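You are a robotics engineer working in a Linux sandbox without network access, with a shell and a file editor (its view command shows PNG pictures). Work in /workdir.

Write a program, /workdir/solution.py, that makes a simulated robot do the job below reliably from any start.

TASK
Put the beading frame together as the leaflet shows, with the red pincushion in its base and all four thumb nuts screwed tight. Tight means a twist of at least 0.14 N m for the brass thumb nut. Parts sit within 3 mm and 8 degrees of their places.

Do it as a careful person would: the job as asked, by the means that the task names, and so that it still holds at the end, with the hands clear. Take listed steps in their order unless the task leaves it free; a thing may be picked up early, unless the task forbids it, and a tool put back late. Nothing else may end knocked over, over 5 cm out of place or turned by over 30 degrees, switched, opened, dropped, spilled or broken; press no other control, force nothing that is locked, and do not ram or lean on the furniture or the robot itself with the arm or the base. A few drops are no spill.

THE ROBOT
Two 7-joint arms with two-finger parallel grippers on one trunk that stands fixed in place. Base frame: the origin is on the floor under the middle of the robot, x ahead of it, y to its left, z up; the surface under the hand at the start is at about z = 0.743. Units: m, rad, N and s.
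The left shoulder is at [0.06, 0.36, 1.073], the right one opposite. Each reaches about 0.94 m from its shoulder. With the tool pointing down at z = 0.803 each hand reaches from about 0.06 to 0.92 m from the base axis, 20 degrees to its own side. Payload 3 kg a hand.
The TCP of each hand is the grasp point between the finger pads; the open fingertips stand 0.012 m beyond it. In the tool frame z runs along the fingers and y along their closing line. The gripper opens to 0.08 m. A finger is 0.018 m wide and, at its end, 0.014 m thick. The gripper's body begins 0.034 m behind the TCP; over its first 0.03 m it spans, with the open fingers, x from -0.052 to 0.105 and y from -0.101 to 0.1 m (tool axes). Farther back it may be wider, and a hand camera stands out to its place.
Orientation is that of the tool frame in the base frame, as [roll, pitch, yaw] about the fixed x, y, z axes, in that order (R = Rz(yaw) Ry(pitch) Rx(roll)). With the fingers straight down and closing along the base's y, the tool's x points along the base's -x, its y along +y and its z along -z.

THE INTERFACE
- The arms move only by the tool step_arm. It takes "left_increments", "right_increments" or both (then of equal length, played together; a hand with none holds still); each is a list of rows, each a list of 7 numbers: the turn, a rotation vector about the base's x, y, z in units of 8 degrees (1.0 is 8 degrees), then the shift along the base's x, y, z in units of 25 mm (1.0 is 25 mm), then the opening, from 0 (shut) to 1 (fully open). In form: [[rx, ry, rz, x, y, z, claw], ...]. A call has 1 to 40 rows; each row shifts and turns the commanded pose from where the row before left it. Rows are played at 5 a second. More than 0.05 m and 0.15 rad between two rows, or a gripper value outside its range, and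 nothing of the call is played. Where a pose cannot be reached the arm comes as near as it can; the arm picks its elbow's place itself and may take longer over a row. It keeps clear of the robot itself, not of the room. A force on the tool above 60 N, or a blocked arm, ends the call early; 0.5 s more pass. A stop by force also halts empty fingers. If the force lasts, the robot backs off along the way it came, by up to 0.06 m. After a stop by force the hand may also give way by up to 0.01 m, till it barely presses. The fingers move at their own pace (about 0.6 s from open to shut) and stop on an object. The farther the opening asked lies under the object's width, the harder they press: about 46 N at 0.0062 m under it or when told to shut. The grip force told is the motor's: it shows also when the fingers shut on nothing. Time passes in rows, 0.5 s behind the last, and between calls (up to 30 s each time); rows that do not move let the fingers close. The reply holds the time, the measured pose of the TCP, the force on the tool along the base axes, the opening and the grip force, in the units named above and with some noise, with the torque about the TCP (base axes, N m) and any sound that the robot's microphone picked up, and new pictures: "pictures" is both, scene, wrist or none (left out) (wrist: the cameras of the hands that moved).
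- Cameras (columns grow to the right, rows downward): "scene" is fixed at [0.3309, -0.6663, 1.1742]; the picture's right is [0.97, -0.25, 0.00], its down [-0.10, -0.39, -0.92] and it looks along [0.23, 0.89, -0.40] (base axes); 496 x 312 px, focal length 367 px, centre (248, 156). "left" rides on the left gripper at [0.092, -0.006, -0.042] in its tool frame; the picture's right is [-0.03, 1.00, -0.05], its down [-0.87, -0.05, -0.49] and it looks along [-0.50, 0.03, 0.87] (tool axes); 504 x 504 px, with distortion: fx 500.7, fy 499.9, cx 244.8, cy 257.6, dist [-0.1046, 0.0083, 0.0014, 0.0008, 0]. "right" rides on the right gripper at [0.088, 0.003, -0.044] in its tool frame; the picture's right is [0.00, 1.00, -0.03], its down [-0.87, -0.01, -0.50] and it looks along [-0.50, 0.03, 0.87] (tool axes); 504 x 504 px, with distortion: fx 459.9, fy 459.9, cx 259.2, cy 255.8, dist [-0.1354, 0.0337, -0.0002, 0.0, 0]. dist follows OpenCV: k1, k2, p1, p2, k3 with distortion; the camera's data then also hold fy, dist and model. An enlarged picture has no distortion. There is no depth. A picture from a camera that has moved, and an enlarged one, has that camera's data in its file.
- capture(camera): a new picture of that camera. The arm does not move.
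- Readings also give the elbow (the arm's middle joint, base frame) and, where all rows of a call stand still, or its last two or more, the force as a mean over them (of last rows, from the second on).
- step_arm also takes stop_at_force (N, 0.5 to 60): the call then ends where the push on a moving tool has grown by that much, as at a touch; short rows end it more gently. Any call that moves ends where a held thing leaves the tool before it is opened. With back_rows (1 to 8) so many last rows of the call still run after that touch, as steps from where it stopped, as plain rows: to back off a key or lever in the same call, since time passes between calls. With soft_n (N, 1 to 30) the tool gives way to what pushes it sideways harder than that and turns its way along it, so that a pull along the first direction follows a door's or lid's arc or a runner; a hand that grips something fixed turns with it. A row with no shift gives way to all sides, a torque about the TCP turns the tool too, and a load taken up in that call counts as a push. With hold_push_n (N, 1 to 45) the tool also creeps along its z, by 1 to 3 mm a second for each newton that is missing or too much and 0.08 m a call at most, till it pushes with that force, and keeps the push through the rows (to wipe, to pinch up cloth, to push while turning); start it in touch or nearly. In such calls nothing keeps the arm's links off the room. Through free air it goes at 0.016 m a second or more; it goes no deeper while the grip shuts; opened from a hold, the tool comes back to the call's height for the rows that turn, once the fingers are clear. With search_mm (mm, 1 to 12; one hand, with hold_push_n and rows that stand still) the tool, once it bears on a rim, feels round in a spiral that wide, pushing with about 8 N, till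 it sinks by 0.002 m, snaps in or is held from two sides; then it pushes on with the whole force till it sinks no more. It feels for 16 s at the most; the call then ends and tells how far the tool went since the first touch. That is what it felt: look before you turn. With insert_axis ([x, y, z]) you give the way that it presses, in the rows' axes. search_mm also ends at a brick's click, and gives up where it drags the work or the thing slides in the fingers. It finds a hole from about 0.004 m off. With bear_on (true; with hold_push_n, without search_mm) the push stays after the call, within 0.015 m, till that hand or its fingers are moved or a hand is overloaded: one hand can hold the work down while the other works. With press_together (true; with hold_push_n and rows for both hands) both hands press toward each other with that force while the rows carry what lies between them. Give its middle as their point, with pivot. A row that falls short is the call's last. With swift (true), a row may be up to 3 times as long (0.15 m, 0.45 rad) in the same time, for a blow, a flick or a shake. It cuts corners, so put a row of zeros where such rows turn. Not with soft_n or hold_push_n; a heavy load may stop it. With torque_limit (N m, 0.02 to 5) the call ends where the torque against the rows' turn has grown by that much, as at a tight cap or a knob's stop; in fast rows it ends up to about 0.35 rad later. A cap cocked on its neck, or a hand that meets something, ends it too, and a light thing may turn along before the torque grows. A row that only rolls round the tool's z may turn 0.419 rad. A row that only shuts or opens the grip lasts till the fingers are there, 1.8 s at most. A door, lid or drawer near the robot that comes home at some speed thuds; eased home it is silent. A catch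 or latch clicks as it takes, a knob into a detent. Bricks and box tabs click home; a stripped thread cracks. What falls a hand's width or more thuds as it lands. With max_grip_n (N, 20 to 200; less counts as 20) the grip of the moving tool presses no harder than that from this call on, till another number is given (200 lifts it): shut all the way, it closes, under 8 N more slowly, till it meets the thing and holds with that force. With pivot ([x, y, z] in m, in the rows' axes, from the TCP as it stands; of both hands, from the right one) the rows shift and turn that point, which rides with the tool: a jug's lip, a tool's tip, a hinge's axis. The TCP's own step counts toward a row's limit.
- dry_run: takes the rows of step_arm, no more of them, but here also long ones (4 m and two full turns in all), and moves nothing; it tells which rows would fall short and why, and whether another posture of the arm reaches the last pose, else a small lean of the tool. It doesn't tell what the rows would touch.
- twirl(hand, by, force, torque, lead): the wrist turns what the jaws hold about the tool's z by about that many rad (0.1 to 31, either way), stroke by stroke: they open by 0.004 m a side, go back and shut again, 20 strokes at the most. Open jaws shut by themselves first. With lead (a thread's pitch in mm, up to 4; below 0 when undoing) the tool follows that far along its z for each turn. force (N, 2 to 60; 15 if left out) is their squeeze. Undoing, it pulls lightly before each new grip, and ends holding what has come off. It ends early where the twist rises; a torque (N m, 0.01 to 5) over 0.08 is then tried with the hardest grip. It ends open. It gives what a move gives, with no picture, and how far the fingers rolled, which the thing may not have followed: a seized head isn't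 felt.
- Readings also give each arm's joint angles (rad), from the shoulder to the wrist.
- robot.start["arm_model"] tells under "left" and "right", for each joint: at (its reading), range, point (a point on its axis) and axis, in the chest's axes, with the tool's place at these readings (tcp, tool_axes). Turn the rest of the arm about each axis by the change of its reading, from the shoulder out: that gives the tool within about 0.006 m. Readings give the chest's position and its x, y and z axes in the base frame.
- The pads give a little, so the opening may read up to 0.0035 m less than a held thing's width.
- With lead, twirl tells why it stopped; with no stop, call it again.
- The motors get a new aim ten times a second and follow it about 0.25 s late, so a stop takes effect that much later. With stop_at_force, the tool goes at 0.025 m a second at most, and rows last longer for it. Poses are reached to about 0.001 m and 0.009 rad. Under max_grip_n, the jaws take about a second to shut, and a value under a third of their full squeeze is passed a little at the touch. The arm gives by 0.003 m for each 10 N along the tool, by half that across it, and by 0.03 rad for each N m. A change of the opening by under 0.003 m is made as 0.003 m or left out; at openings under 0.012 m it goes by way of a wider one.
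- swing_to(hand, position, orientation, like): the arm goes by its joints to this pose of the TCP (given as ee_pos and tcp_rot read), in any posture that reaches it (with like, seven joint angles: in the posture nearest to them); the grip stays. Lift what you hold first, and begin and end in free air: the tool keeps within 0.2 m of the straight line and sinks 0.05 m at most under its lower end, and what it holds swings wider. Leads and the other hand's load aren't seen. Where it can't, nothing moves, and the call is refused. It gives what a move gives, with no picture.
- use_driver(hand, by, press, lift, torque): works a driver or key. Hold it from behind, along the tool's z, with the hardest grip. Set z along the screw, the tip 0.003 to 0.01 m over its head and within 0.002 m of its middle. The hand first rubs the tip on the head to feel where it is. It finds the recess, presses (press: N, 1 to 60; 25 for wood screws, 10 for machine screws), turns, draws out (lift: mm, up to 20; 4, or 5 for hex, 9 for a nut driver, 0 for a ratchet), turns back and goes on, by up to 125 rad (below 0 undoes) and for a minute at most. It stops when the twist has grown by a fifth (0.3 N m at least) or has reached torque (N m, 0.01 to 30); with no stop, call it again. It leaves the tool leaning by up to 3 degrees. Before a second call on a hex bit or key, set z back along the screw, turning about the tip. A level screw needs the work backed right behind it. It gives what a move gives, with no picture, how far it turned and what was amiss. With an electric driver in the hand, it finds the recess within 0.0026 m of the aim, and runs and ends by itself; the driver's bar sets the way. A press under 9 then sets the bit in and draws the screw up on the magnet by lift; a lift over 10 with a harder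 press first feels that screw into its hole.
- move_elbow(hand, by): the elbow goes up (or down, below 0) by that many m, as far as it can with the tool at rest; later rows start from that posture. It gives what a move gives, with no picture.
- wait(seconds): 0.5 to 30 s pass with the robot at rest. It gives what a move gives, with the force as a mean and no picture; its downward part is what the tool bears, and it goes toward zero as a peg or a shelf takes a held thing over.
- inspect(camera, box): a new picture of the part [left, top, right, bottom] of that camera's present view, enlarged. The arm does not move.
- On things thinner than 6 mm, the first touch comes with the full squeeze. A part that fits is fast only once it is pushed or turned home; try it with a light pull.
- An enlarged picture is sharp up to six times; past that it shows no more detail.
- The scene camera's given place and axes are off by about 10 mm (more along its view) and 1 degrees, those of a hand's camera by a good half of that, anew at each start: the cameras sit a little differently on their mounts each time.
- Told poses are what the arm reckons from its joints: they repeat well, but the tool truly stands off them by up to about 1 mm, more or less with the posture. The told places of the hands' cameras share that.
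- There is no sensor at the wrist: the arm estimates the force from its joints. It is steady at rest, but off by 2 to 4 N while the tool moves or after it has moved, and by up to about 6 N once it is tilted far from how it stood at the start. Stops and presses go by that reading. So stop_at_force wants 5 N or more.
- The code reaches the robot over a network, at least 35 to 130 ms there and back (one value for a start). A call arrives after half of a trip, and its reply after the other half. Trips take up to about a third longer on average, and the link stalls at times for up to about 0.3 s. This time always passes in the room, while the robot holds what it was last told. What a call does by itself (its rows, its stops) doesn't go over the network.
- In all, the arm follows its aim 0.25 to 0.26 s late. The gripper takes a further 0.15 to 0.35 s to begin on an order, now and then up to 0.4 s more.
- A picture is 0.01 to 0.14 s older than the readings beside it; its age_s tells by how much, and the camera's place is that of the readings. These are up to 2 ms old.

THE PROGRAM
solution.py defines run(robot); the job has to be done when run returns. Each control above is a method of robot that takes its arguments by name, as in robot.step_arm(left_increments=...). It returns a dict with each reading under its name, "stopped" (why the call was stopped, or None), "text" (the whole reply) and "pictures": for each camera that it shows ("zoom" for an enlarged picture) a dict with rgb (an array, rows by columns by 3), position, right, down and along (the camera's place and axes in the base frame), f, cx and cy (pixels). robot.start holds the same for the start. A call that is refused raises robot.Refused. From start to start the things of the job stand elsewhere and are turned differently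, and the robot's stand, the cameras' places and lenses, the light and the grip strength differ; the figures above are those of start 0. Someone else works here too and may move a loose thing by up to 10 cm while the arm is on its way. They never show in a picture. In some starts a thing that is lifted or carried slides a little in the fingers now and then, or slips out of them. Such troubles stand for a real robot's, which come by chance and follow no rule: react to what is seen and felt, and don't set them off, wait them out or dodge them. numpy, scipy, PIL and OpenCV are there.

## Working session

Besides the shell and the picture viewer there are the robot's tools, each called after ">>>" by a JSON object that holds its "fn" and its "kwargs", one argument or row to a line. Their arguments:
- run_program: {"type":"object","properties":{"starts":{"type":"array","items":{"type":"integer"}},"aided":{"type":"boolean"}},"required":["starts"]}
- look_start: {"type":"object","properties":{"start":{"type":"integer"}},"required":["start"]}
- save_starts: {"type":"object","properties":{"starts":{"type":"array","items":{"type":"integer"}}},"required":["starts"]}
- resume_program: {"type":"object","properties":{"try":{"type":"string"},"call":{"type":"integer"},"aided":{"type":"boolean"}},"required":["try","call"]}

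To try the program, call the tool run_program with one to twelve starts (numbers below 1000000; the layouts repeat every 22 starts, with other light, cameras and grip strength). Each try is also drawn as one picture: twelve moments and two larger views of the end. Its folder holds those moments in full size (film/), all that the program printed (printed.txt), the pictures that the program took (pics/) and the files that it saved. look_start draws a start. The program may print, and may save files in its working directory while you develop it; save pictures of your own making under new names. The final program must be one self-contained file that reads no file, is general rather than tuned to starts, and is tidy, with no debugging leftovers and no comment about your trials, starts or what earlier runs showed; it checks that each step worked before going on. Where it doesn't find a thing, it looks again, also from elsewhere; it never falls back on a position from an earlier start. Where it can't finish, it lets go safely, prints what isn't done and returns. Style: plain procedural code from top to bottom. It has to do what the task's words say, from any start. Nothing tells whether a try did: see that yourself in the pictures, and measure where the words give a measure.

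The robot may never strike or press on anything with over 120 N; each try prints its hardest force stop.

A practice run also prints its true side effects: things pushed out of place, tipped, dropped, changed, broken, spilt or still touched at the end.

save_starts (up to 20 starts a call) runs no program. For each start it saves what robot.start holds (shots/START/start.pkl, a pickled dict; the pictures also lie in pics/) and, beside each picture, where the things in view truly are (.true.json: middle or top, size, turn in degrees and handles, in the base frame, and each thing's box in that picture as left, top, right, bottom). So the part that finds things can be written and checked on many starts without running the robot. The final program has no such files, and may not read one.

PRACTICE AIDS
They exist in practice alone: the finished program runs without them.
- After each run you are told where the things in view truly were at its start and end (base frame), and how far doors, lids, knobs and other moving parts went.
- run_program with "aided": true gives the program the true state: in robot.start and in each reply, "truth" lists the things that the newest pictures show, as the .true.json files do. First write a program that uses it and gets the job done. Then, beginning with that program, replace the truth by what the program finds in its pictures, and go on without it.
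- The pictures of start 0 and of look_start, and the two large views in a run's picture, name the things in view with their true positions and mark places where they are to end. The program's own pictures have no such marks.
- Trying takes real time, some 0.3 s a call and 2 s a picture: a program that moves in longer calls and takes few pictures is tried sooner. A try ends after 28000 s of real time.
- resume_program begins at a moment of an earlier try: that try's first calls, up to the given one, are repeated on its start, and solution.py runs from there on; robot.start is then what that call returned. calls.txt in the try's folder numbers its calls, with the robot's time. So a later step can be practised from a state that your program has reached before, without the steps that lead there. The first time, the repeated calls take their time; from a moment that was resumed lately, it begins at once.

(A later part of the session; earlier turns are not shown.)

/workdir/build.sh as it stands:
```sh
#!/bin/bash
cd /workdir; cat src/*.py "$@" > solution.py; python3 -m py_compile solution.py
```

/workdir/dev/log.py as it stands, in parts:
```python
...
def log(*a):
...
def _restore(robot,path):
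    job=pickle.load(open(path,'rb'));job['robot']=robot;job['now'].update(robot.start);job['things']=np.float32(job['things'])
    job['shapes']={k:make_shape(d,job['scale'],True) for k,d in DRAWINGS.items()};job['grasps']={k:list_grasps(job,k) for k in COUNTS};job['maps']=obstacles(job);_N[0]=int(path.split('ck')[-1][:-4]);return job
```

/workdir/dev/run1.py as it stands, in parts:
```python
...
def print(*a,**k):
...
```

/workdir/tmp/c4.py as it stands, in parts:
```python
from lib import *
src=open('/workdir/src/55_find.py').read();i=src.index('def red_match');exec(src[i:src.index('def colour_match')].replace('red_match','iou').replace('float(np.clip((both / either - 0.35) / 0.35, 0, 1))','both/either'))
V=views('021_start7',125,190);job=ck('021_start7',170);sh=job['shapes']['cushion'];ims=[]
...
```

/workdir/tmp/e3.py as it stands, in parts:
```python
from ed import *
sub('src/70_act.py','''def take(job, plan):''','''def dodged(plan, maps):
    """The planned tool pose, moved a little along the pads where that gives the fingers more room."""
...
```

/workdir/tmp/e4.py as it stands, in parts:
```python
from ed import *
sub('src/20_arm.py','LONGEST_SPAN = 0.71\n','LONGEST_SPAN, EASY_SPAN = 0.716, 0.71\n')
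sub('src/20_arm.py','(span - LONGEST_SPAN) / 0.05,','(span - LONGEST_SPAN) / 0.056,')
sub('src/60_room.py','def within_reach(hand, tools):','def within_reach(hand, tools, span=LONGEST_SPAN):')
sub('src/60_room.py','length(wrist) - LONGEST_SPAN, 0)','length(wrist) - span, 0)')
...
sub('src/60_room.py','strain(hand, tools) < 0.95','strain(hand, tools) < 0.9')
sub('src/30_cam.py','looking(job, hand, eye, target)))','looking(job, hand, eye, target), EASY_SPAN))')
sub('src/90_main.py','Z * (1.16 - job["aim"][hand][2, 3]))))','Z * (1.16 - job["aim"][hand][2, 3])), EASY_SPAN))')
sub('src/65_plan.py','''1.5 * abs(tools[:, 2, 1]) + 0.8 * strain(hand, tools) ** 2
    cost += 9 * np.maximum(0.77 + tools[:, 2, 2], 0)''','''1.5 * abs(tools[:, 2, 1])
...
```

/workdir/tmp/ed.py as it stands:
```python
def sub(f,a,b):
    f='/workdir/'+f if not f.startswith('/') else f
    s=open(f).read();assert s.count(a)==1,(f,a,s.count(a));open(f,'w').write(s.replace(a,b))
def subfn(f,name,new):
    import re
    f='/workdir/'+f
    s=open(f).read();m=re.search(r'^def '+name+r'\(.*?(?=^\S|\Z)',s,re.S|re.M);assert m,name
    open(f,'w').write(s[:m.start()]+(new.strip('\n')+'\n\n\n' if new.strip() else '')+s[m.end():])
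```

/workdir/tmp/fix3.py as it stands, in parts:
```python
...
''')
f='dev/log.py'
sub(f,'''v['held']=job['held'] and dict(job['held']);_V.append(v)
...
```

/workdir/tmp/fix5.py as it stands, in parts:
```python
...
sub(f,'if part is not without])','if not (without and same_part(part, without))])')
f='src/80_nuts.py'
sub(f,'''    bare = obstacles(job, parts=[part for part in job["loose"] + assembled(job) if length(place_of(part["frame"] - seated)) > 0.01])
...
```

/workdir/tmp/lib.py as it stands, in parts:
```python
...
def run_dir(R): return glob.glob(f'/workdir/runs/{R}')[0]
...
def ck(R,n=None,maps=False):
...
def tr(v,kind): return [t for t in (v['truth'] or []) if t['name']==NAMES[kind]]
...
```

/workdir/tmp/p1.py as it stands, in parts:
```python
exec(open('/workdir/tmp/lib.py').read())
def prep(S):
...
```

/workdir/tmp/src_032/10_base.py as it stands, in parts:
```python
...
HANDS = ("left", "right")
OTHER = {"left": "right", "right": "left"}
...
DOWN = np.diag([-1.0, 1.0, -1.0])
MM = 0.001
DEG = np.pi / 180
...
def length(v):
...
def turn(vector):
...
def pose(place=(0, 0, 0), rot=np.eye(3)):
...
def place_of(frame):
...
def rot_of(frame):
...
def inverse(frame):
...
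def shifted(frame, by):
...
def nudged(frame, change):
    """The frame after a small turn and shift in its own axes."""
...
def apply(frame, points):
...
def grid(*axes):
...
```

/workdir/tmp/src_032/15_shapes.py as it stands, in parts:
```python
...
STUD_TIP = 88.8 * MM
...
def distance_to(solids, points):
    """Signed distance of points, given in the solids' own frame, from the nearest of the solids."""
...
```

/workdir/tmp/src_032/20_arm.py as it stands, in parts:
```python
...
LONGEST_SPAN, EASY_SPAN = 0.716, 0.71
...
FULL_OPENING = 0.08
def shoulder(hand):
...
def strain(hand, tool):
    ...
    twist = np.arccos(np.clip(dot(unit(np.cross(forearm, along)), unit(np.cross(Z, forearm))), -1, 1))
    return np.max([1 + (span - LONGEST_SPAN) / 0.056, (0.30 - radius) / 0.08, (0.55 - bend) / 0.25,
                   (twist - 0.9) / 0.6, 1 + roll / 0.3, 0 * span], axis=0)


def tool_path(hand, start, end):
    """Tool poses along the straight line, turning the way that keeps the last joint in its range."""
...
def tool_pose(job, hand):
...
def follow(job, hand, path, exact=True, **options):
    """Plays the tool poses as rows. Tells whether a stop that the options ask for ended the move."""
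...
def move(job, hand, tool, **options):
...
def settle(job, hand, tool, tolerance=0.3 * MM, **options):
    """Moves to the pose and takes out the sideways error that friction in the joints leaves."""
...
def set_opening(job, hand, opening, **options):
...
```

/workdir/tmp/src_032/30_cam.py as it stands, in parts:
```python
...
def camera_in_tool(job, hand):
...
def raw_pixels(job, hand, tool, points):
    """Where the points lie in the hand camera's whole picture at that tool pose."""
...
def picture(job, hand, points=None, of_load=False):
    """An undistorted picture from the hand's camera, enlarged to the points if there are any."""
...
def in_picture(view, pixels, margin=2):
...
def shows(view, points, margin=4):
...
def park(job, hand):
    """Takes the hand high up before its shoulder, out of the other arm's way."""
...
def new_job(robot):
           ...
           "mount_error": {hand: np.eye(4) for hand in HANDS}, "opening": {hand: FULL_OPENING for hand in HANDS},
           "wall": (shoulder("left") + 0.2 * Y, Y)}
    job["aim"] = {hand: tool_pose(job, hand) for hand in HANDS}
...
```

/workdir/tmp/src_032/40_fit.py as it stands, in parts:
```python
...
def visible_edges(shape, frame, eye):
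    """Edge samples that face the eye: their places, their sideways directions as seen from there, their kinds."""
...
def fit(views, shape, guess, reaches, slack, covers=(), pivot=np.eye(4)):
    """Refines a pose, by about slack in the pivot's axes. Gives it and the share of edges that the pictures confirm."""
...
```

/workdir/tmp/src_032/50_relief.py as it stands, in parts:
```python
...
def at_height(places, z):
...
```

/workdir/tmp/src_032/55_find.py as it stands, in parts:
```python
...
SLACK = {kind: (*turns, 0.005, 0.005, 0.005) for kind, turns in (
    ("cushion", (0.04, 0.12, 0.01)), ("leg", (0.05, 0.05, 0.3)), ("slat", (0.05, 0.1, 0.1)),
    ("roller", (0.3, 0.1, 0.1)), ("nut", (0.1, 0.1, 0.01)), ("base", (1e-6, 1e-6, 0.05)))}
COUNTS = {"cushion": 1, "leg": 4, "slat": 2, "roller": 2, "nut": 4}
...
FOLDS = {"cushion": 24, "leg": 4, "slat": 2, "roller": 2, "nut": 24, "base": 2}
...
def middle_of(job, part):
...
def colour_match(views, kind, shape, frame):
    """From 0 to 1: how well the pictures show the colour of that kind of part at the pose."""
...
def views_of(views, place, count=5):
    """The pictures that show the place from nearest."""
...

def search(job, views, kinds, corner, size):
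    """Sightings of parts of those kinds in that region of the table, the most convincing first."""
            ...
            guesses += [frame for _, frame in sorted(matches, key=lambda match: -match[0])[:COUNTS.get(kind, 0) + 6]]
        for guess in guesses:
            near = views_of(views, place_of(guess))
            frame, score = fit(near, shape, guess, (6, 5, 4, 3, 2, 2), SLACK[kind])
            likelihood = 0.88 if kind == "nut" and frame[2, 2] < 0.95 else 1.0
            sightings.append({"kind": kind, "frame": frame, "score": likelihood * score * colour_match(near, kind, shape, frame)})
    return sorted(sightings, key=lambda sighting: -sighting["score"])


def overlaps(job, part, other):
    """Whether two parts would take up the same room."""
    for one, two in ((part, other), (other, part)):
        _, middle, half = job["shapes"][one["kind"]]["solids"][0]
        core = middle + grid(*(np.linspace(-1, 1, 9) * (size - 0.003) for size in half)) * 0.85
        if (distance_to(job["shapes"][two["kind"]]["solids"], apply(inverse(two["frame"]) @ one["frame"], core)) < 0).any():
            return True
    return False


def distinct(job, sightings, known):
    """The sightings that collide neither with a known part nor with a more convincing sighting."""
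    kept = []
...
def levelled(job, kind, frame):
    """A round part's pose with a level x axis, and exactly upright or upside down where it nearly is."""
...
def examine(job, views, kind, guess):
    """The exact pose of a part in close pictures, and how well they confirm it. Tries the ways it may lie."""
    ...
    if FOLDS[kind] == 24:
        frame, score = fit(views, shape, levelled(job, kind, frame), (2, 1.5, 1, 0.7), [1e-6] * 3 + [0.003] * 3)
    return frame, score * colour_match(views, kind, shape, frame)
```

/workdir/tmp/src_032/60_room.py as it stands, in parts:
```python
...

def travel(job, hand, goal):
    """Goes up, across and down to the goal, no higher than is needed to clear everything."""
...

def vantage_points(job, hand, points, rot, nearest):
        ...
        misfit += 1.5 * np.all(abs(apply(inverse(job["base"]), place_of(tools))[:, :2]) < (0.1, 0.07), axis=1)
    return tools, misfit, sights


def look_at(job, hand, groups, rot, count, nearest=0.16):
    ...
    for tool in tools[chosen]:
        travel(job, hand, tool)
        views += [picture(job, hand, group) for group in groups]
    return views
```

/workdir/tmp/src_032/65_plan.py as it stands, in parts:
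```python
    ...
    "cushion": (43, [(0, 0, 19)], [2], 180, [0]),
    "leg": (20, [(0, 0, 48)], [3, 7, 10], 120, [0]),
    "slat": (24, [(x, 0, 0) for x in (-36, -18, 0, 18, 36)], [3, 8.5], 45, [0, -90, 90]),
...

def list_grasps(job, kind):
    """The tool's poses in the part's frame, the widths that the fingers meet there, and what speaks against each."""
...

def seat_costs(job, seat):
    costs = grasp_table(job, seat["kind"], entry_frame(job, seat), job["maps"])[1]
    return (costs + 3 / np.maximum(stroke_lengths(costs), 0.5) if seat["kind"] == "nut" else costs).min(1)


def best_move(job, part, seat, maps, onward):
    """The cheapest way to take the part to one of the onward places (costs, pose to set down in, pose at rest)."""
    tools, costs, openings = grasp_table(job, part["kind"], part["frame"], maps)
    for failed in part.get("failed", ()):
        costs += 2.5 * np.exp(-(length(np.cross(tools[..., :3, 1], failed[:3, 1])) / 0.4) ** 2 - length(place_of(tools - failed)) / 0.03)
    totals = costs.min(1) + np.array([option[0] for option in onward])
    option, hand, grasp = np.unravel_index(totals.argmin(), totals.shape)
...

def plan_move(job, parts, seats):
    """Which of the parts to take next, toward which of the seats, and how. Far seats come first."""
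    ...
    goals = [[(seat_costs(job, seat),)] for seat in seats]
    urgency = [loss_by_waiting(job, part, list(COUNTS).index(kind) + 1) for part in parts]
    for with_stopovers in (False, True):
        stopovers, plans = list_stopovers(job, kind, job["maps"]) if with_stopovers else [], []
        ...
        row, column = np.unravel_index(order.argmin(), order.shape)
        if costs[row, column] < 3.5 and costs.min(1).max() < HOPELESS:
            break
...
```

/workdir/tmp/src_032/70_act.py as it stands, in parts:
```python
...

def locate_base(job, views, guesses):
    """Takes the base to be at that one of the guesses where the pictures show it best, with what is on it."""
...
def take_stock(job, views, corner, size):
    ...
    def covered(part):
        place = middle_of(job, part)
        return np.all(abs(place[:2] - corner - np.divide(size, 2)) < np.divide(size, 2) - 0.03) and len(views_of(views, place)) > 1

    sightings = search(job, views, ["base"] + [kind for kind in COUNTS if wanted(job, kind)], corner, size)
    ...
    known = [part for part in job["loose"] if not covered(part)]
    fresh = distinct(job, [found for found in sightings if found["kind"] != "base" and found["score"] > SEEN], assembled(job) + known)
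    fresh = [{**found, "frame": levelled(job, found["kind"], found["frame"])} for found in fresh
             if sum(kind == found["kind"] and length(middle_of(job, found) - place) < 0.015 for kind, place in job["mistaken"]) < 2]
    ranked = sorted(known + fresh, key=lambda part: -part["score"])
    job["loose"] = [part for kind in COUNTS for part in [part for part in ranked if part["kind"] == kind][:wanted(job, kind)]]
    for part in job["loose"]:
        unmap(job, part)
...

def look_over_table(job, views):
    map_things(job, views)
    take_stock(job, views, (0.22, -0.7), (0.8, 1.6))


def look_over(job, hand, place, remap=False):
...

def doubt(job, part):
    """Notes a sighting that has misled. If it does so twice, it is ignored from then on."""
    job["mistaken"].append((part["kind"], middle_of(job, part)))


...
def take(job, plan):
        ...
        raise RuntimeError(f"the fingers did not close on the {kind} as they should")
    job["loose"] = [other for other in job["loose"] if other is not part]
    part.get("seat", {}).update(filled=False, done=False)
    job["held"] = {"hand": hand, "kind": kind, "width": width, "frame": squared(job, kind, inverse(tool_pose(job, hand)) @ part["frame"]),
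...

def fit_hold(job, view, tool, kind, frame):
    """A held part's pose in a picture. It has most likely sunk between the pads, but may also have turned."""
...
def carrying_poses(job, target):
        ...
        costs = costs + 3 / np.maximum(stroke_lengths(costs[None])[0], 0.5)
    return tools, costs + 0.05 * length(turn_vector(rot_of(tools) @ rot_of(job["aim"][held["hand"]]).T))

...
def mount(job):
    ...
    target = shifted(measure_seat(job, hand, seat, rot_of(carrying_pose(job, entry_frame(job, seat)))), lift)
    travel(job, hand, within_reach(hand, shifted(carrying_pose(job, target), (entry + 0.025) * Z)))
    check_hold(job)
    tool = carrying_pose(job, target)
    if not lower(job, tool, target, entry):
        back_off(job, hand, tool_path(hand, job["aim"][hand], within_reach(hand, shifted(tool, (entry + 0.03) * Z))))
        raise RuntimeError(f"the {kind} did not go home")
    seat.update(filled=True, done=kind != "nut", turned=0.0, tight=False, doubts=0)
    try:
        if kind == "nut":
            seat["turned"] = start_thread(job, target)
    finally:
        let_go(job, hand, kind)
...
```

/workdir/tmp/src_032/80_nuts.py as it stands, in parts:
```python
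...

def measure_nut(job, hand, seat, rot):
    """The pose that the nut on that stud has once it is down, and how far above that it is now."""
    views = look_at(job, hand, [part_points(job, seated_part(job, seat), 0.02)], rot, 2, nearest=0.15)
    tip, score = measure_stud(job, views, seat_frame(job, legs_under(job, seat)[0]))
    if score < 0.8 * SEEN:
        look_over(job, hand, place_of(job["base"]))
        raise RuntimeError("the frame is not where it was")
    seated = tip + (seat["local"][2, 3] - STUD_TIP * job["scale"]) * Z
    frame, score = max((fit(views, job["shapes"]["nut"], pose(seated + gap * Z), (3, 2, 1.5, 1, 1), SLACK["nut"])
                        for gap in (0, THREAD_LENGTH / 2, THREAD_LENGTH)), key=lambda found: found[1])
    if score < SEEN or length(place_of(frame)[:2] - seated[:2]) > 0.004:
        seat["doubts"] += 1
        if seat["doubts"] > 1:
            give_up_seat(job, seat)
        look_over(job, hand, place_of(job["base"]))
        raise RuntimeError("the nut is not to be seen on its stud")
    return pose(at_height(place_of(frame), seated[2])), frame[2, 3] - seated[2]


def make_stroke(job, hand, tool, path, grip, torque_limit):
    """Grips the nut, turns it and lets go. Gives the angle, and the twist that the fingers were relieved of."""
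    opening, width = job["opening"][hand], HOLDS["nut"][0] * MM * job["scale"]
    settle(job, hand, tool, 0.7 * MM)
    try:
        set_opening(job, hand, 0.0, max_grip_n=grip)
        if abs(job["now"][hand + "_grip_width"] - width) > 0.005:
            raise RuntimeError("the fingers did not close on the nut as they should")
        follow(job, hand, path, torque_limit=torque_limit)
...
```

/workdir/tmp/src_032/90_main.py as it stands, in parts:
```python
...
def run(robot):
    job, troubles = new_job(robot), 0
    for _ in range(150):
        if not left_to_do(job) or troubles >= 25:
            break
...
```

```bash
cd /workdir/tmp && cat > e40.py <<'E'
from ed import *
# 1
subfn('src/70_act.py','fit_hold','''
def edges_in_view(view, shape, frame):
    return shows(view, visible_edges(shape, frame, place_of(view["frame"]))[0]).sum()


def fit_hold(job, view, tool, kind, frame):
    """A held part's pose in a picture. It has most likely sunk between the pads, but may also have turned."""
    shape, up = job["shapes"][kind], way_out(tool)
    pivot = inverse(frame) @ pose(place_of(tool), np.c_[np.cross(tool[:3, 1], up), tool[:3, 1], up])
    if kind == "roller":
        pivot[1:3, 3] = 0
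    if kind == "cushion":
        across, squeeze = pivot[:3, 1], 1 - job["held"]["width"] / (HOLDS[kind][0] * MM * job["scale"])
        shape = {**shape, "points": shape["points"] - squeeze * np.outer(shape["points"] @ across, across),
                 "solids": [(form, middle, half * [1 - squeeze, 1 - squeeze, 1]) for form, middle, half in shape["solids"]]}
    enough = 0.7 * edges_in_view(view, shape, frame)
    if enough < 8:
        return frame, 0.0
    roll = 0.05 if kind == "roller" else 0.003
    guesses = [(change, (2, 2, 1.5, 1.3), (roll, 0.002, 0.005, 0.0001, 0.0006, 0.002), 5 * abs(change[5]))
               for change in grid([0], [0], [0], [0], [0], np.arange(2.5, -11, -2.5) * MM)]
    if FOLDS[kind] < 24 or job["held"]["tries"] > 1:
        rolls, sideways = ((-0.25, 0, 0.25), [0]) if kind == "roller" else ([0], (-0.006, 0, 0.006))
        guesses += [(change, (5, 4, 3, 2, 1.5, 1.3), (4 * roll, 0.1, 0.005, 0.0015, 0.0006, 0.003), 0.13 + 4 * abs(change[3]))
                    for change in grid(rolls, (-0.15, 0, 0.15), [0], sideways, [0], (0, -0.004))]
    found = [(*fit([view], shape, nudged(frame @ pivot, change) @ inverse(pivot), reaches, slack, pivot=pivot), unlikely)
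             for change, reaches, slack, unlikely in guesses]
    return max(found, key=lambda result: result[1] * min(edges_in_view(view, shape, result[0]) / enough, 1) - result[2])[:2]
''')
# 2, 6
sub('src/65_plan.py','"leg": (20, [(0, 0, 48)], [3, 7, 10], 120, [0]),','"leg": (20, [(0, 0, z) for z in (48, 30, 12)], [3, 7, 10], 120, [0]),')
subfn('src/65_plan.py','list_grasps','''
def out_of_sight(job, kind, grasp):
    """From 0 to 1: how little the hand cameras see of a part that is held so."""
    counts = [in_picture(job["lens"][hand], raw_pixels(job, hand, grasp, points)).sum() for hand in HANDS
              for points in visible_edges(job["shapes"][kind], pose(), place_of(grasp @ camera_in_tool(job, hand)))[:1]]
    return np.clip((30 - min(counts)) / 18, 0, 1)


def list_grasps(job, kind):
    """The tool's poses in the part's frame, the widths that the fingers meet there, and what speaks against each."""
    width, points, shorts, lean, rolls = HOLDS[kind]
    grasps = []
    for point, short, pitch, roll in itertools.product(points, shorts, np.arange(-lean, lean + 1, 7.5), rolls):
        rot = turn(roll * DEG * X) @ turn(pitch * DEG * Y) @ DOWN
        tool = pose((np.multiply(point, job["scale"]) - short * rot[:, 2]) * MM, rot)
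        room = distance_to(job["shapes"][kind]["solids"], apply(tool, PALM)).min()
        if room > (0.012 if kind in ("slat", "roller") else 0.002) and (blind := blinded(job, kind, tool)) < 0.75:
            dislike = 0.04 * short + 0.02 * (points[0][2] - point[2] if kind == "leg" else abs(point[0])) + 5 * max(blind - 0.55, 0)
            grasps.append((tool, (10 if kind == "slat" and roll else width) * MM * job["scale"],
                           dislike + (0 if kind == "nut" else 0.6 * out_of_sight(job, kind, tool))))
    return [np.array(column) for column in zip(*grasps)]
''')
# 3
subfn('src/80_nuts.py','measure_nut','''
def measure_nut(job, hand, seat, rot):
    """The pose that the nut on that stud has once it is down, and how far above that it is now."""
    views = look_at(job, hand, [part_points(job, seated_part(job, seat), 0.02)], rot, 2, nearest=0.15)
    tip, score = measure_stud(job, views, seat_frame(job, legs_under(job, seat)[0]))
    if score < 0.8 * SEEN:
        look_over(job, hand, place_of(job["base"]))
        raise RuntimeError("the frame is not where it was")
    seated = tip + (seat["local"][2, 3] - STUD_TIP * job["scale"]) * Z
    frame, score = max((fit(views, job["shapes"]["nut"], pose(seated + gap * Z), (3, 2, 1.5, 1, 1), SLACK["nut"])
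                        for gap in (0, THREAD_LENGTH / 2, THREAD_LENGTH)), key=lambda found: found[1])
    if not on_stud(frame, score, seated):
        frame, score = examine(job, views, "nut", pose(seated + 0.7 * THREAD_LENGTH * Z))
    if not on_stud(frame, score, seated):
        seat["doubts"] += 1
        if score > 1.5 * SEEN:
            job["loose"].append({"kind": "nut", "frame": frame, "score": score})
        if score > 1.5 * SEEN or seat["doubts"] > 1:
            give_up_seat(job, seat)
        look_over(job, hand, place_of(job["base"]))
        raise RuntimeError("the nut is not to be seen on its stud")
    return pose(at_height(place_of(frame), seated[2])), frame[2, 3] - seated[2]


def on_stud(frame, score, seated):
    return score > SEEN and length(place_of(frame)[:2] - seated[:2]) < 0.004 and frame[2, 2] > np.cos(15 * DEG)
''')
sub('src/70_act.py','''        return np.all(abs(place[:2] - corner - np.divide(size, 2)) < np.divide(size, 2) - 0.03) and len(views_of(views, place)) > 1
''','''        inside = np.all(abs(place[:2] - corner - np.divide(size, 2)) < np.divide(size, 2) - 0.03)
        return inside and place[2] < job["table"] + 0.085 and len(views_of(views, place)) > 1
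''')
sub('src/70_act.py','''        doubt(job, part)
        look_over(job, hand, middle_of(job, part))
''','''        doubt(job, part)
        forget(job, part)
        look_over(job, hand, middle_of(job, part))
''')
sub('src/70_act.py','''    job["loose"] = [other for other in job["loose"] if other is not part]
    part.get''','''    forget(job, part)
    part.get''')
sub('src/70_act.py','''def doubt(job, part):''','''def forget(job, part):
    job["loose"] = [other for other in job["loose"] if other is not part]


def doubt(job, part):''')
# 7
sub('src/20_arm.py','''    return np.max([1 + (span - LONGEST_SPAN) / 0.056, (0.30 - radius) / 0.08, (0.55 - bend) / 0.25,
''','''    crossing = np.min([length((point - shoulder(OTHER[hand]))[..., :2]) for point in (wrist, place_of(tool))], axis=0)
    return np.max([1 + (span - LONGEST_SPAN) / 0.056, (0.30 - radius) / 0.08, (0.55 - bend) / 0.25, (0.34 - crossing) / 0.06,
''')
sub('src/30_cam.py','''"wall": (shoulder("left") + 0.2 * Y, Y)}''','''"wall": (shoulder("left") + 0.2 * Y, Y), "failures": []}''')
sub('src/60_room.py','''def travel(job, hand, goal):''','''@contextlib.contextmanager
def attempt(job, hand, tool):
    """Keeps the tool pose in mind as a bad one if what is done there goes wrong."""
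    job["failures"].append((hand, tool))
    yield
    job["failures"].pop()


def mistrust(job, hand, tools):
    """What speaks against tool poses that are like those at which something has gone wrong."""
    return sum(((1.7 + (hand == failed_hand)) * np.exp(-(length(np.cross(tools[..., :3, 1], failed[:3, 1])) / 0.4) ** 2
                                                       - length(place_of(tools - failed)) / 0.03)
                for failed_hand, failed in job["failures"]), np.zeros(tools.shape[:-2]))


def travel(job, hand, goal):''')
sub('src/60_room.py','''    return tools, misfit, sights
''','''    return tools, misfit + 2 * mistrust(job, hand, tools), sights
''')
sub('src/60_room.py','''        travel(job, hand, tool)
        views +=''','''        with attempt(job, hand, tool):
            travel(job, hand, tool)
        views +=''')
sub('src/65_plan.py','''    for failed in part.get("failed", ()):
        costs += 2.5 * np.exp(-(length(np.cross(tools[..., :3, 1], failed[:3, 1])) / 0.4) ** 2 - length(place_of(tools - failed)) / 0.03)
''','''    costs += [mistrust(job, hand, tools) for hand in HANDS]
''')
subfn('src/65_plan.py','seat_costs','''
def seat_costs(job, seat):
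    tools, costs, _ = grasp_table(job, seat["kind"], entry_frame(job, seat), job["maps"])
    if seat["kind"] == "nut":
        costs += 3 / np.maximum(stroke_lengths(costs), 0.5)
    return (costs + [0.4 * mistrust(job, hand, tools) for hand in HANDS]).min(1)
''')
sub('src/70_act.py','''    return tools, costs + 0.05 * length(''','''    costs = costs + 0.4 * mistrust(job, held["hand"], tools)
    return tools, costs + 0.05 * length(''')
subfn('src/70_act.py','take','''
def close_on(job, hand, plan, tool):
    """Lowers the open fingers round the part and shuts them."""
    kind = plan["part"]["kind"]
    if settle(job, hand, raised(hand, tool, 0.024), 0.6 * MM, stop_at_force=10) or move(job, hand, tool, stop_at_force=10):
        if job["aim"][hand][2, 3] - tool[2, 3] > 0.003:
            move(job, hand, raised(hand, tool, 0.06))
            raise RuntimeError(f"something kept the fingers from the {kind}")
        move(job, hand, shifted(job["aim"][hand], 0.5 * MM * Z))
    set_opening(job, hand, 0.0, max_grip_n=20 if kind == "cushion" else 200)
    if not -(0.02 if kind == "cushion" else 0.0045) < job["now"][hand + "_grip_width"] - plan["width"] < 0.002:
        set_opening(job, hand, plan["opening"])
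        move(job, hand, raised(hand, tool, 0.06))
        raise RuntimeError(f"the fingers did not close on the {kind} as they should")


def take(job, plan):
    hand, part, kind = plan["hand"], plan["part"], plan["part"]["kind"]
    park(job, OTHER[hand])
    set_opening(job, hand, FULL_OPENING)
    onward = [(costs + HOPELESS * (np.array(HANDS) != hand)[:, None], *poses) for costs, *poses in plan["onward"]]
    maps = study(job, hand, part, rot_of(plan["tool"]))
    plan = best_move(job, part, plan["seat"], maps, onward)
    if plan["cost"] >= HOPELESS:
        raise RuntimeError(f"the {kind} lies otherwise than it seemed")
    tool = dodged(plan, maps) if kind == "nut" and abs(part["frame"][2, 2]) > 0.97 else plan["tool"]
    job["opening"][hand] = plan["opening"]
    with attempt(job, hand, tool):
        travel(job, hand, raised(hand, tool, 0.06))
    frame, score = fit([picture(job, hand, part_points(job, part))], job["shapes"][kind], part["frame"], (3, 2, 1, 1), [0.01] * 3 + [0.002] * 3)
    if score < 0.6 * SEEN or length(place_of(frame) - place_of(part["frame"])) > 0.004:
        look_over(job, hand, place_of(tool))
        raise RuntimeError(f"the {kind} has moved")
    with attempt(job, hand, tool):
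        close_on(job, hand, plan, tool)
    forget(job, part)
    part.get("seat", {}).update(filled=False, done=False)
    job["held"] = {"hand": hand, "kind": kind, "width": job["now"][hand + "_grip_width"], "seat": plan["seat"], "stopover": plan["stopover"],
                   "frame": squared(job, kind, inverse(tool_pose(job, hand)) @ part["frame"]), "tries": 0}
    job["maps"] = obstacles(job)
    follow(job, hand, within_reach(hand, shifted(tool, np.outer((0.004, 0.01, 0.018, 0.03, 0.045, 0.06), Z))))
    check_hold(job)
''')
sub('src/70_act.py','''    travel(job, hand, within_reach(hand, shifted(carrying_pose(job, target), (entry + 0.025) * Z)))
    check_hold(job)
    tool = carrying_pose(job, target)
    if not lower(job, tool, target, entry):
        back_off(job, hand, tool_path(hand, job["aim"][hand], within_reach(hand, shifted(tool, (entry + 0.03) * Z))))
        raise RuntimeError(f"the {kind} did not go home")
''','''    tool = carrying_pose(job, target)
    with attempt(job, hand, tool):
        travel(job, hand, within_reach(hand, shifted(tool, (entry + 0.025) * Z)))
        check_hold(job)
        tool = carrying_pose(job, target)
        if not lower(job, tool, target, entry):
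            back_off(job, hand, tool_path(hand, job["aim"][hand], within_reach(hand, shifted(tool, (entry + 0.03) * Z))))
            raise RuntimeError(f"the {kind} did not go home")
''')
# 5
sub('src/65_plan.py','''    urgency = [loss_by_waiting(job, part, list(COUNTS).index(kind) + 1) for part in parts]
    for with_stopovers in (False, True):''','''    urgency = [loss_by_waiting(job, part, list(COUNTS).index(kind) + 1) + 8 * astray(job, part) for part in parts]
    for with_stopovers in (False, True):''')
sub('src/65_plan.py','''        if costs[row, column] < 3.5 and costs.min(1).max() < HOPELESS:''','''        if costs[row, column] < 3.5 and costs.min(1).max() < HOPELESS and urgency[column] > max(urgency) - 4:''')
sub('src/65_plan.py','''def plan_move(job, parts, seats):''','''def astray(job, part):
    """Whether a part has come to lie in a new place, where it may be in the way of the others."""
    return not any(same_part(part, first) for first in job["first_seen"])


def plan_move(job, parts, seats):''')
sub('src/90_main.py','''    look_over_table(job, views)


def seek''','''    look_over_table(job, views)
    job["first_seen"] = list(job["loose"])


def seek''')
sub('src/90_main.py','troubles >= 25','troubles >= 40')
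sub('src/90_main.py','range(150)','range(180)')
E
python e40.py; sed -n 1,200p ../runs/033_start127/log.txt | awk '$1>385 && $1<560' | cut -c1-170
```

```text
398   examine leg [ 0.3 -0.2  0.2] tilt 0 0.57
398 TAKE leg right [ 664.5 -179.2  820.5] cost 0.6 tilt 0 open 33 
407   hold [-0.   0.  -0.1] [ 0. -0.  0.] 0.89 w 0.0179
408 DROP leg [635.8 -99.4 866.6]
410 TROUBLE RuntimeError('the leg left the fingers')
422 stock [720.8  57.4 773.8] 0.9480 [('l', 31), ('s', 81), ('s', 81), ('r', 76), ('r', 75), ('n', 76), ('n', 76), ('n', 73), ('n', 73)]
435   examine leg [ 1.2 -1.3 -1. ] tilt 90 0.20
449 stock [721.2  56.9 773.8] 0.9480 [('l', 42), ('s', 81), ('s', 81), ('r', 76), ('r', 75), ('n', 80), ('n', 77), ('n', 76), ('n', 76)]
449 TROUBLE RuntimeError('the leg is not where it was seen')
462   examine leg [ 1.4  2.3 -0. ] tilt 82 0.22
475 stock [720.7  57.6 773.8] 0.9480 [('l', 36), ('s', 81), ('s', 81), ('r', 76), ('r', 75), ('n', 77), ('n', 76), ('n', 76), ('n', 75)]
475 TROUBLE RuntimeError('the leg is not where it was seen')
485   examine leg [ 2.2 -4.3 -7.5] tilt 74 0.38
485 TAKE leg right [633.7 -98.3 779.2] cost 3.1 tilt 37 open 33 
494    ! stopped in row 6 (right hand): the held thing left the tool; the commanded pose is now the measured one
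494 TROUBLE RuntimeError('the leg left the fingers')
507 stock [721.   57.5 773.8] 0.9480 [('l', 40), ('s', 81), ('s', 81), ('r', 76), ('r', 75), ('n', 77), ('n', 76), ('n', 76), ('n', 72)]
517   examine leg [ 0.5 -1.4 -0. ] tilt 86 0.20
530 stock [720.8  58.1 773.8] 0.9480 [('s', 81), ('s', 81), ('r', 76), ('r', 75), ('n', 77), ('n', 76), ('n', 76), ('n', 75)]
530 TROUBLE RuntimeError('the leg is not where it was seen')
```

```bash
cd /workdir/tmp && cat > e41.py <<'E'
from ed import *
sub('src/55_find.py','''def search(job, views, kinds, corner, size):''','''def refit(views, shape, frame, score, reaches):
    """Tries a poor fit again from poses round it, since a fallen part may lean on something."""
    pivot, best = pose(shape["solids"][0][1]), (frame, score)
    changes = np.vstack([side * np.diag([0.25] * 3 + [0.007] * 3) for side in (-1, 1)])
    for _ in range(3):
        if best[1] < 2 * SEEN:
            best = max([best] + [fit(views, shape, guess, reaches, [0.2] * 3 + [0.008] * 3, pivot=pivot)
                                 for guess in nudged(best[0] @ pivot, changes) @ inverse(pivot)], key=lambda found: found[1])
    return best if best[1] > score + 0.12 else (frame, score)


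def search(job, views, kinds, corner, size):''')
sub('src/55_find.py','''[1e-6] * 3 + [0.003] * 3)
''','''[1e-6] * 3 + [0.003] * 3)
    elif score < 1.5 * SEEN:
        frame, score = refit(views, shape, frame, score, (7, 5, 3, 2, 1.5, 1, 0.7, 0.7))
''')
E
python e41.py
cat > q19.py <<'E'
from lib import *
R='033_start127';V=views(R,405,535)
for a,b in((422,435),(449,462),(475,485),(507,517)):
    job=ck(R,a);W=[v for n,v in V.items() if a<n<=b];p=[p for p in job['loose'] if p['kind']=='leg'][0];t0=time.time()
    f,s=examine(job,W,'leg',p['frame']);T=min(tr(W[-1],'leg'),key=lambda t:length(t['centre']-place_of(f)))
    print(len(W),apply(f,Z*.036*job['scale']),np.arccos(f[2,2])/DEG,s,T['centre'],T['tilt'],time.time()-t0)
for a,b in((410,422),(435,449),(462,475),(494,507),(517,530)):
    job=ck(R,a);W=[v for n,v in V.items() if a<n<=b];t0=time.time()
    S=search(job,W,['leg'],np.array([.636,-.09])-.256,(.512,.512));S=distinct(job,S,assembled(job));print(b,time.time()-t0)
    for p in S[:4]:
        near=views_of(W,place_of(p['frame']));t0=time.time();f,s=refit(near,job['shapes']['leg'],p['frame'],p['score'],(6,5,4,3,2,2))
        print('   ',apply(p['frame'],Z*.034),'%.2f'%p['score'],apply(f,Z*.034),'%.0f %.2f'%(np.arccos(f[2,2])/DEG,s),'%.1f'%(time.time()-t0))
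E
python q19.py
```

```text
Traceback (most recent call last):
  File "/workdir/tmp/q19.py", line 5, in <module>
    f,s=examine(job,W,'leg',p['frame']);T=min(tr(W[-1],'leg'),key=lambda t:length(t['centre']-place_of(f)))
                                          ~~~^^^^^^^^^^^^^^^^^^^^^^^^^^^^^^^^^^^^^^^^^^^^^^^^^^^^^^^^^^^^^^
ValueError: min() iterable argument is empty
```

```bash
cd /workdir/tmp && sed -i "s/min(tr(W\[-1\],'leg'),key=lambda t:length(t\['centre'\]-place_of(f)))/min([t for w in W for t in tr(w,'leg')]+[dict(centre=np.zeros(3),tilt=0)],key=lambda t:length(t['centre']-place_of(f)))/" q19.py && python q19.py
```

```text
3 [ 0.691 -0.117  0.761] 89.64843894742035 0.19882118858058298 [0.753, -0.048, 0.809] 0 1.7549889087677002
3 [ 0.633 -0.083  0.769] 71.03514885042433 0.5853063707097618 [0.634, -0.084, 0.77] 71 1.7531845569610596
3 [ 0.633 -0.082  0.769] 71.11950535037269 0.5675666249257524 [0.634, -0.084, 0.77] 71 1.813525676727295
3 [ 0.635 -0.086  0.77 ] 69.82328651169442 0.5576573526119003 [0. 0. 0.] 0 1.9227333068847656
422 2.7153422832489014
    [ 0.631 -0.08   0.773] 0.30 [ 0.633 -0.083  0.77 ] 71 0.67 0.5
    [ 0.729 -0.126  0.759] 0.28 [ 0.729 -0.126  0.759] 90 0.28 1.6
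    [ 0.575 -0.133  0.757] 0.25 [ 0.575 -0.133  0.757] 91 0.25 1.6
    [ 0.624 -0.193  0.758] 0.23 [ 0.624 -0.193  0.758] 91 0.23 1.6
449 3.057847738265991
    [ 0.633 -0.082  0.768] 0.42 [ 0.633 -0.083  0.769] 71 0.77 0.5
    [ 0.578 -0.133  0.758] 0.34 [ 0.578 -0.133  0.758] 91 0.34 1.5
    [ 0.561 -0.153  0.758] 0.24 [ 0.561 -0.153  0.758] 90 0.24 1.5
    [ 0.854 -0.192  0.8  ] 0.22 [ 0.856 -0.185  0.812] 29 0.52 1.5
475 2.369859218597412
    [ 0.632 -0.078  0.769] 0.36 [ 0.633 -0.083  0.77 ] 71 0.63 0.5
    [ 0.576 -0.156  0.757] 0.31 [ 0.576 -0.156  0.757] 91 0.31 1.5
    [ 0.833 -0.079  0.801] 0.29 [ 0.833 -0.079  0.801] 1 0.29 0.4
    [ 0.618 -0.193  0.758] 0.28 [ 0.618 -0.193  0.758] 90 0.28 1.5
507 2.5755269527435303
    [ 0.635 -0.081  0.77 ] 0.40 [ 0.635 -0.086  0.77 ] 70 0.68 0.5
    [ 0.578 -0.132  0.759] 0.31 [ 0.578 -0.132  0.759] 90 0.31 1.5
    [ 0.653 -0.084  0.765] 0.28 [ 0.635 -0.086  0.77 ] 70 0.68 1.5
    [ 0.729 -0.126  0.758] 0.28 [ 0.729 -0.126  0.758] 90 0.28 1.5
530 2.2994163036346436
    [ 0.634 -0.081  0.771] 0.38 [ 0.635 -0.086  0.77 ] 70 0.68 0.5
    [ 0.77  -0.054  0.803] 0.33 [ 0.77  -0.054  0.803] 1 0.33 1.2
    [ 0.594 -0.194  0.758] 0.30 [ 0.594 -0.194  0.758] 90 0.30 1.4
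    [ 0.82  -0.092  0.801] 0.27 [ 0.822 -0.085  0.809] 18 0.44 0.4
```

```bash
cd /workdir/tmp && cat > e42.py <<'E'
from ed import *
sub('src/55_find.py','best[1] > score + 0.12 else','best[1] > max(score + 0.1, 1.5 * SEEN) else')
sub('src/55_find.py','''        for guess in guesses:
            near = views_of(views, place_of(guess))
            frame, score = fit(near, shape, guess, (6, 5, 4, 3, 2, 2), SLACK[kind])
            likelihood = 0.88 if kind == "nut" and frame[2, 2] < 0.95 else 1.0
            sightings.append({"kind": kind, "frame": frame, "score": likelihood * score * colour_match(near, kind, shape, frame)})
    return sorted(sightings, key=lambda sighting: -sighting["score"])
''','''        for guess in guesses:
            near = views_of(views, place_of(guess))
            frame, score = fit(near, shape, guess, (6, 5, 4, 3, 2, 2), SLACK[kind])
            likelihood = 0.88 if kind == "nut" and frame[2, 2] < 0.95 else 1.0
            sightings.append({"kind": kind, "frame": frame, "score": likelihood * score * colour_match(near, kind, shape, frame)})
    return ranked(sightings)


def ranked(sightings):
    return sorted(sightings, key=lambda sighting: -sighting["score"])


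def improved(job, views, sighting):
    """The sighting or, for a weak one of a long part, a more convincing one in which the part leans."""
    kind, near = sighting["kind"], views_of(views, place_of(sighting["frame"]))
    if FOLDS[kind] == 24 or sighting["score"] > 1.5 * SEEN:
        return sighting
    frame, score = refit(near, job["shapes"][kind], sighting["frame"], sighting["score"], (6, 5, 4, 3, 2, 2))
    return ranked([sighting, {"kind": kind, "frame": frame, "score": 0.65 * score * colour_match(near, kind, job["shapes"][kind], frame)}])[0]
''')
sub('src/70_act.py','''    fresh = distinct(job, [found for found in sightings if found["kind"] != "base" and found["score"] > SEEN], assembled(job) + known)
    fresh = [{**found, "frame": levelled(job, found["kind"], found["frame"])} for found in fresh
             if sum(kind == found["kind"] and length(middle_of(job, found) - place) < 0.015 for kind, place in job["mistaken"]) < 2]
    ranked = sorted(known + fresh, key=lambda part: -part["score"])
    job["loose"] = [part for kind in COUNTS for part in [part for part in ranked if part["kind"] == kind][:wanted(job, kind)]]
''','''    fresh = distinct(job, [found for found in sightings if found["kind"] != "base" and found["score"] > 0.7 * SEEN], assembled(job) + known)
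    fresh = ranked(improved(job, views, found) for found in best_of(job, fresh, spare=2))
    fresh = [{**found, "frame": levelled(job, found["kind"], found["frame"])} for found in distinct(job, fresh, assembled(job) + known)
             if found["score"] > SEEN and not misleading(job, found)]
    job["loose"] = best_of(job, known + fresh)
''')
sub('src/70_act.py','''def locate_base(job, views, guesses):''','''def best_of(job, parts, spare=0):
    """The most convincing of the parts, as many of each kind as should be lying about."""
    return [part for kind in COUNTS for part in [part for part in ranked(parts) if part["kind"] == kind][:wanted(job, kind) + spare]]


def locate_base(job, views, guesses):''')
subfn('src/70_act.py','doubt','''
def doubt(job, part):
    job["mistaken"].append((part["kind"], middle_of(job, part)))


def misleading(job, sighting):
    """Whether a sighting like this one has twice proved wrong."""
    return sum(kind == sighting["kind"] and length(middle_of(job, sighting) - place) < 0.015 for kind, place in job["mistaken"]) > 1
''')
sub('tmp/lib.py',"job['things']=np.float32(job['things'])","job['things']=np.float32(job['things']);job.setdefault('failures',[]);job.setdefault('first_seen',list(job['loose']))")
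sub('dev/log.py',"job['robot']=robot;","job['robot']=robot;job.setdefault('failures',[]);job.setdefault('first_seen',list(job['loose']));")
E
python e42.py
cat > q20.py <<'E'
from lib import *
from multiprocessing import Pool
cv2.setNumThreads(1)
def one(R):
    n=min(int(p.split('ck')[-1][:-4]) for p in glob.glob(run_dir(R)+'/ck*.pkl'));job=ck(R,n,True);V=list(views(R,0,n).values())[:-18]
    for v in V: v['frame']=v['told']@job['mount_error'][v['hand']]
    old=job['loose'];job['loose']=[];t0=time.process_time();take_stock(job,V,(0.22,-0.7),(0.8,1.6));t=time.process_time()-t0
    print(R,len(V),'%.0f s'%t,[(p['kind'][0],round(p['score']*100)) for p in job['loose']],'changed',[(p['kind'],place_of(p['frame'])) for p in job['loose'] if not any(same_part(p,o) for o in old)],flush=True)
if __name__=='__main__':
    Rs=[os.path.basename(p) for p in sorted(glob.glob('/workdir/runs/0*')) if os.path.basename(p)[:3] in('029','033') and os.path.isdir(p)]
    with Pool(2) as P: P.map(one,Rs,1)
E
time python q20.py | sed "s/[(),']//g"
```

```text
029_start16 9 31 s [c 53 l 64 l 63 l 61 l 61 s 78 s 78 r 76 r 75 n 76 n 74 n 70 n 69] changed []
029_start12 10 32 s [c 60 l 66 l 65 l 64 l 64 s 81 s 78 r 76 r 76 n 75 n 69 n 68 n 68] changed []
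029_start17 9 27 s [c 61 l 66 l 65 l 63 l 60 s 75 s 75 r 75 r 74 n 73 n 72 n 72 n 72] changed []
029_start19 9 27 s [c 64 l 60 l 59 l 59 l 57 s 80 s 75 r 74 r 71 n 69 n 68 n 67 n 66] changed []
029_start20 9 28 s [c 58 l 66 l 66 l 64 l 62 s 70 s 65 r 72 r 71 n 72 n 54 n 51 n 47] changed []
029_start4 10 34 s [c 67 l 75 l 73 l 71 l 70 s 72 s 69 r 77 r 75 n 78 n 78 n 78 n 69] changed []
029_start7 9 28 s [c 46 l 62 l 62 l 60 l 60 s 70 s 69 r 75 r 71 n 69 n 67 n 64 n 63] changed []
029_start8 8 27 s [c 61 l 64 l 63 l 62 l 61 s 73 s 70 r 70 r 68 n 71 n 66 n 62 n 55] changed []
033_start110 10 29 s [c 46 l 60 l 60 l 59 l 57 s 73 s 71 r 67 r 65 n 72 n 68 n 67 n 62] changed []
033_start112 9 29 s [c 58 l 68 l 66 l 63 l 62 s 78 s 76 r 77 r 73 n 72 n 71 n 67 n 66] changed []
033_start113 9 27 s [c 65 l 68 l 67 l 67 l 65 s 75 s 73 r 72 r 69 n 79 n 78 n 73 n 67] changed []
033_start115 9 22 s [c 63 l 61 l 58 l 57 l 56 s 75 s 75 r 73 r 72 n 69 n 67 n 66 n 63] changed []
033_start116 9 26 s [c 54 l 68 l 68 l 68 l 67 s 77 s 76 r 77 r 74 n 71 n 69 n 57 n 46] changed []
033_start119 12 37 s [c 59 l 70 l 70 l 70 l 68 s 86 s 84 r 79 r 78 n 71 n 71 n 71 n 63] changed []
033_start127 9 26 s [c 63 l 67 l 66 l 64 l 62 s 81 s 81 r 76 r 75 n 79 n 77 n 72 n 71] changed []
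033_start129 9 25 s [c 66 l 62 l 60 l 57 l 55 s 80 s 76 r 75 r 73 n 73 n 69 n 67 n 65] changed []
real	4m15.423s
user	8m11.233s
sys	0m1.500s
```

```bash
cd /workdir/tmp && cat > q21.py <<'E'
from lib import *
for R,ns in(('033_start116',(None,)),('033_start110',(300,None)),('033_start112',(None,))):
  L=sorted(int(p.split('ck')[-1][:-4]) for p in glob.glob(run_dir(R)+'/ck*.pkl'))
  for n in L:
    job=ck(R,n)
    if job['held'] or n>520 and R[-3:]!='112': continue
    undone=[s for s in job['seats'] if not s['done']];seats=[s for s in undone if s['kind']==undone[0]['kind']];parts=[p for p in job['loose'] if p['kind']==undone[0]['kind']]
    job['first_seen']=ck(R,L[0])['loose']
    if not any(astray(job,p) for p in parts) or any(s['filled'] for s in undone): continue
    t0=time.time();job=ck(R,n,True);job['first_seen']=ck(R,L[0])['loose'];t1=time.time()
    undone=[s for s in job['seats'] if not s['done']];seats=[s for s in undone if s['kind']==undone[0]['kind']];parts=[p for p in job['loose'] if p['kind']==undone[0]['kind']]
    p=plan_next(job,parts,seats);print(R,n,seats[0]['kind'],[astray(job,p) for p in parts],astray(job,p['part']),p['hand'],'%.1f'%p['cost'],bool(p['stopover']),place_of(inverse(p['part']['frame'])@p['tool']),'%.1f %.1f'%(t1-t0,time.time()-t1),flush=True)
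E
python q21.py
```

```text
033_start116 211 leg [False, False, False, True] True left 2.4 False [0.    0.004 0.053] 2.1 0.8
033_start116 319 leg [False, False, True] True right 8.3 True [-0.     0.007  0.03 ] 2.1 1.3
033_start116 372 leg [False, True] True right 8.5 True [-0.     0.007  0.03 ] 2.2 1.0
033_start116 430 leg [True] True right 8.5 True [-0.     0.007  0.03 ] 2.1 0.7
033_start116 442 leg [True] True right 9.0 True [0.   0.01 0.03] 2.1 0.7
033_start116 464 leg [True] True right 8.6 True [-0.     0.007  0.03 ] 2.1 0.7
033_start116 476 leg [True] True right 8.9 True [0.   0.01 0.03] 2.1 0.7
033_start116 500 leg [True] True right 8.6 True [-0.     0.003  0.03 ] 2.1 0.7
033_start116 511 leg [True] True right 8.7 True [0.   0.01 0.03] 2.0 0.7
033_start110 482 slat [True] True left 2.1 False [0.021 0.    0.007] 2.3 0.1
033_start112 154 cushion [True] True left 0.3 False [0.    0.    0.021] 2.2 0.2
033_start112 337 leg [False, False, True] True left 3.0 False [-0.     0.005  0.053] 2.2 0.5
033_start112 386 leg [False, True] True left 3.3 False [-0.     0.005  0.053] 2.2 0.3
033_start112 435 leg [True] True left 3.3 False [-0.     0.005  0.053] 2.2 0.1
033_start112 713 roller [True] True left 1.3 True [ 0.    -0.001  0.003] 2.2 0.3
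033_start112 741 roller [True] True left 0.3 False [ 0.    -0.     0.003] 2.2 0.2
033_start112 806 nut [False, False, True, False] True right 4.8 False [0.    0.001 0.007] 2.2 11.3
033_start112 942 nut [False, True, False] True right 4.8 False [0.    0.001 0.007] 2.3 10.2
033_start112 983 nut [False, True] True right 4.8 False [0.    0.001 0.007] 2.3 9.4
033_start112 996 nut [False, True, True] True right 0.5 False [0.    0.    0.007] 2.3 1.3
033_start112 1170 nut [True, True] True right 0.5 False [0.    0.    0.007] 2.3 0.7
033_start112 1343 nut [True] True right 9.5 True [ 0.002 -0.002 -0.009] 2.3 8.9
033_start112 1365 nut [True] True right 9.5 True [ 0.002 -0.002 -0.009] 2.3 8.6
033_start112 1388 nut [True] True right 9.5 True [ 0.002 -0.002 -0.009] 2.2 8.2
033_start112 1423 nut [True] True right 6.6 True [-0.     0.002  0.006] 2.2 8.8
033_start112 1427 nut [True] True right 6.6 True [-0.     0.002  0.006] 2.3 8.9
033_start112 1431 nut [True] True right 6.6 True [-0.     0.002  0.006] 2.3 8.7
033_start112 1435 nut [True] True right 6.6 True [-0.     0.002  0.006] 2.2 8.8
033_start112 1439 nut [True] True right 6.6 True [-0.     0.002  0.006] 2.3 8.7
033_start112 1443 nut [True] True right 6.6 True [-0.     0.002  0.006] 2.3 8.7
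033_start112 1447 nut [True] True right 6.6 True [-0.     0.002  0.006] 2.2 9.0
```

```bash
cd /workdir && cp -r src tmp/src_034 && ./build.sh dev/log.py dev/run1.py && python -c "import solution"
```

```text
(no output)
```

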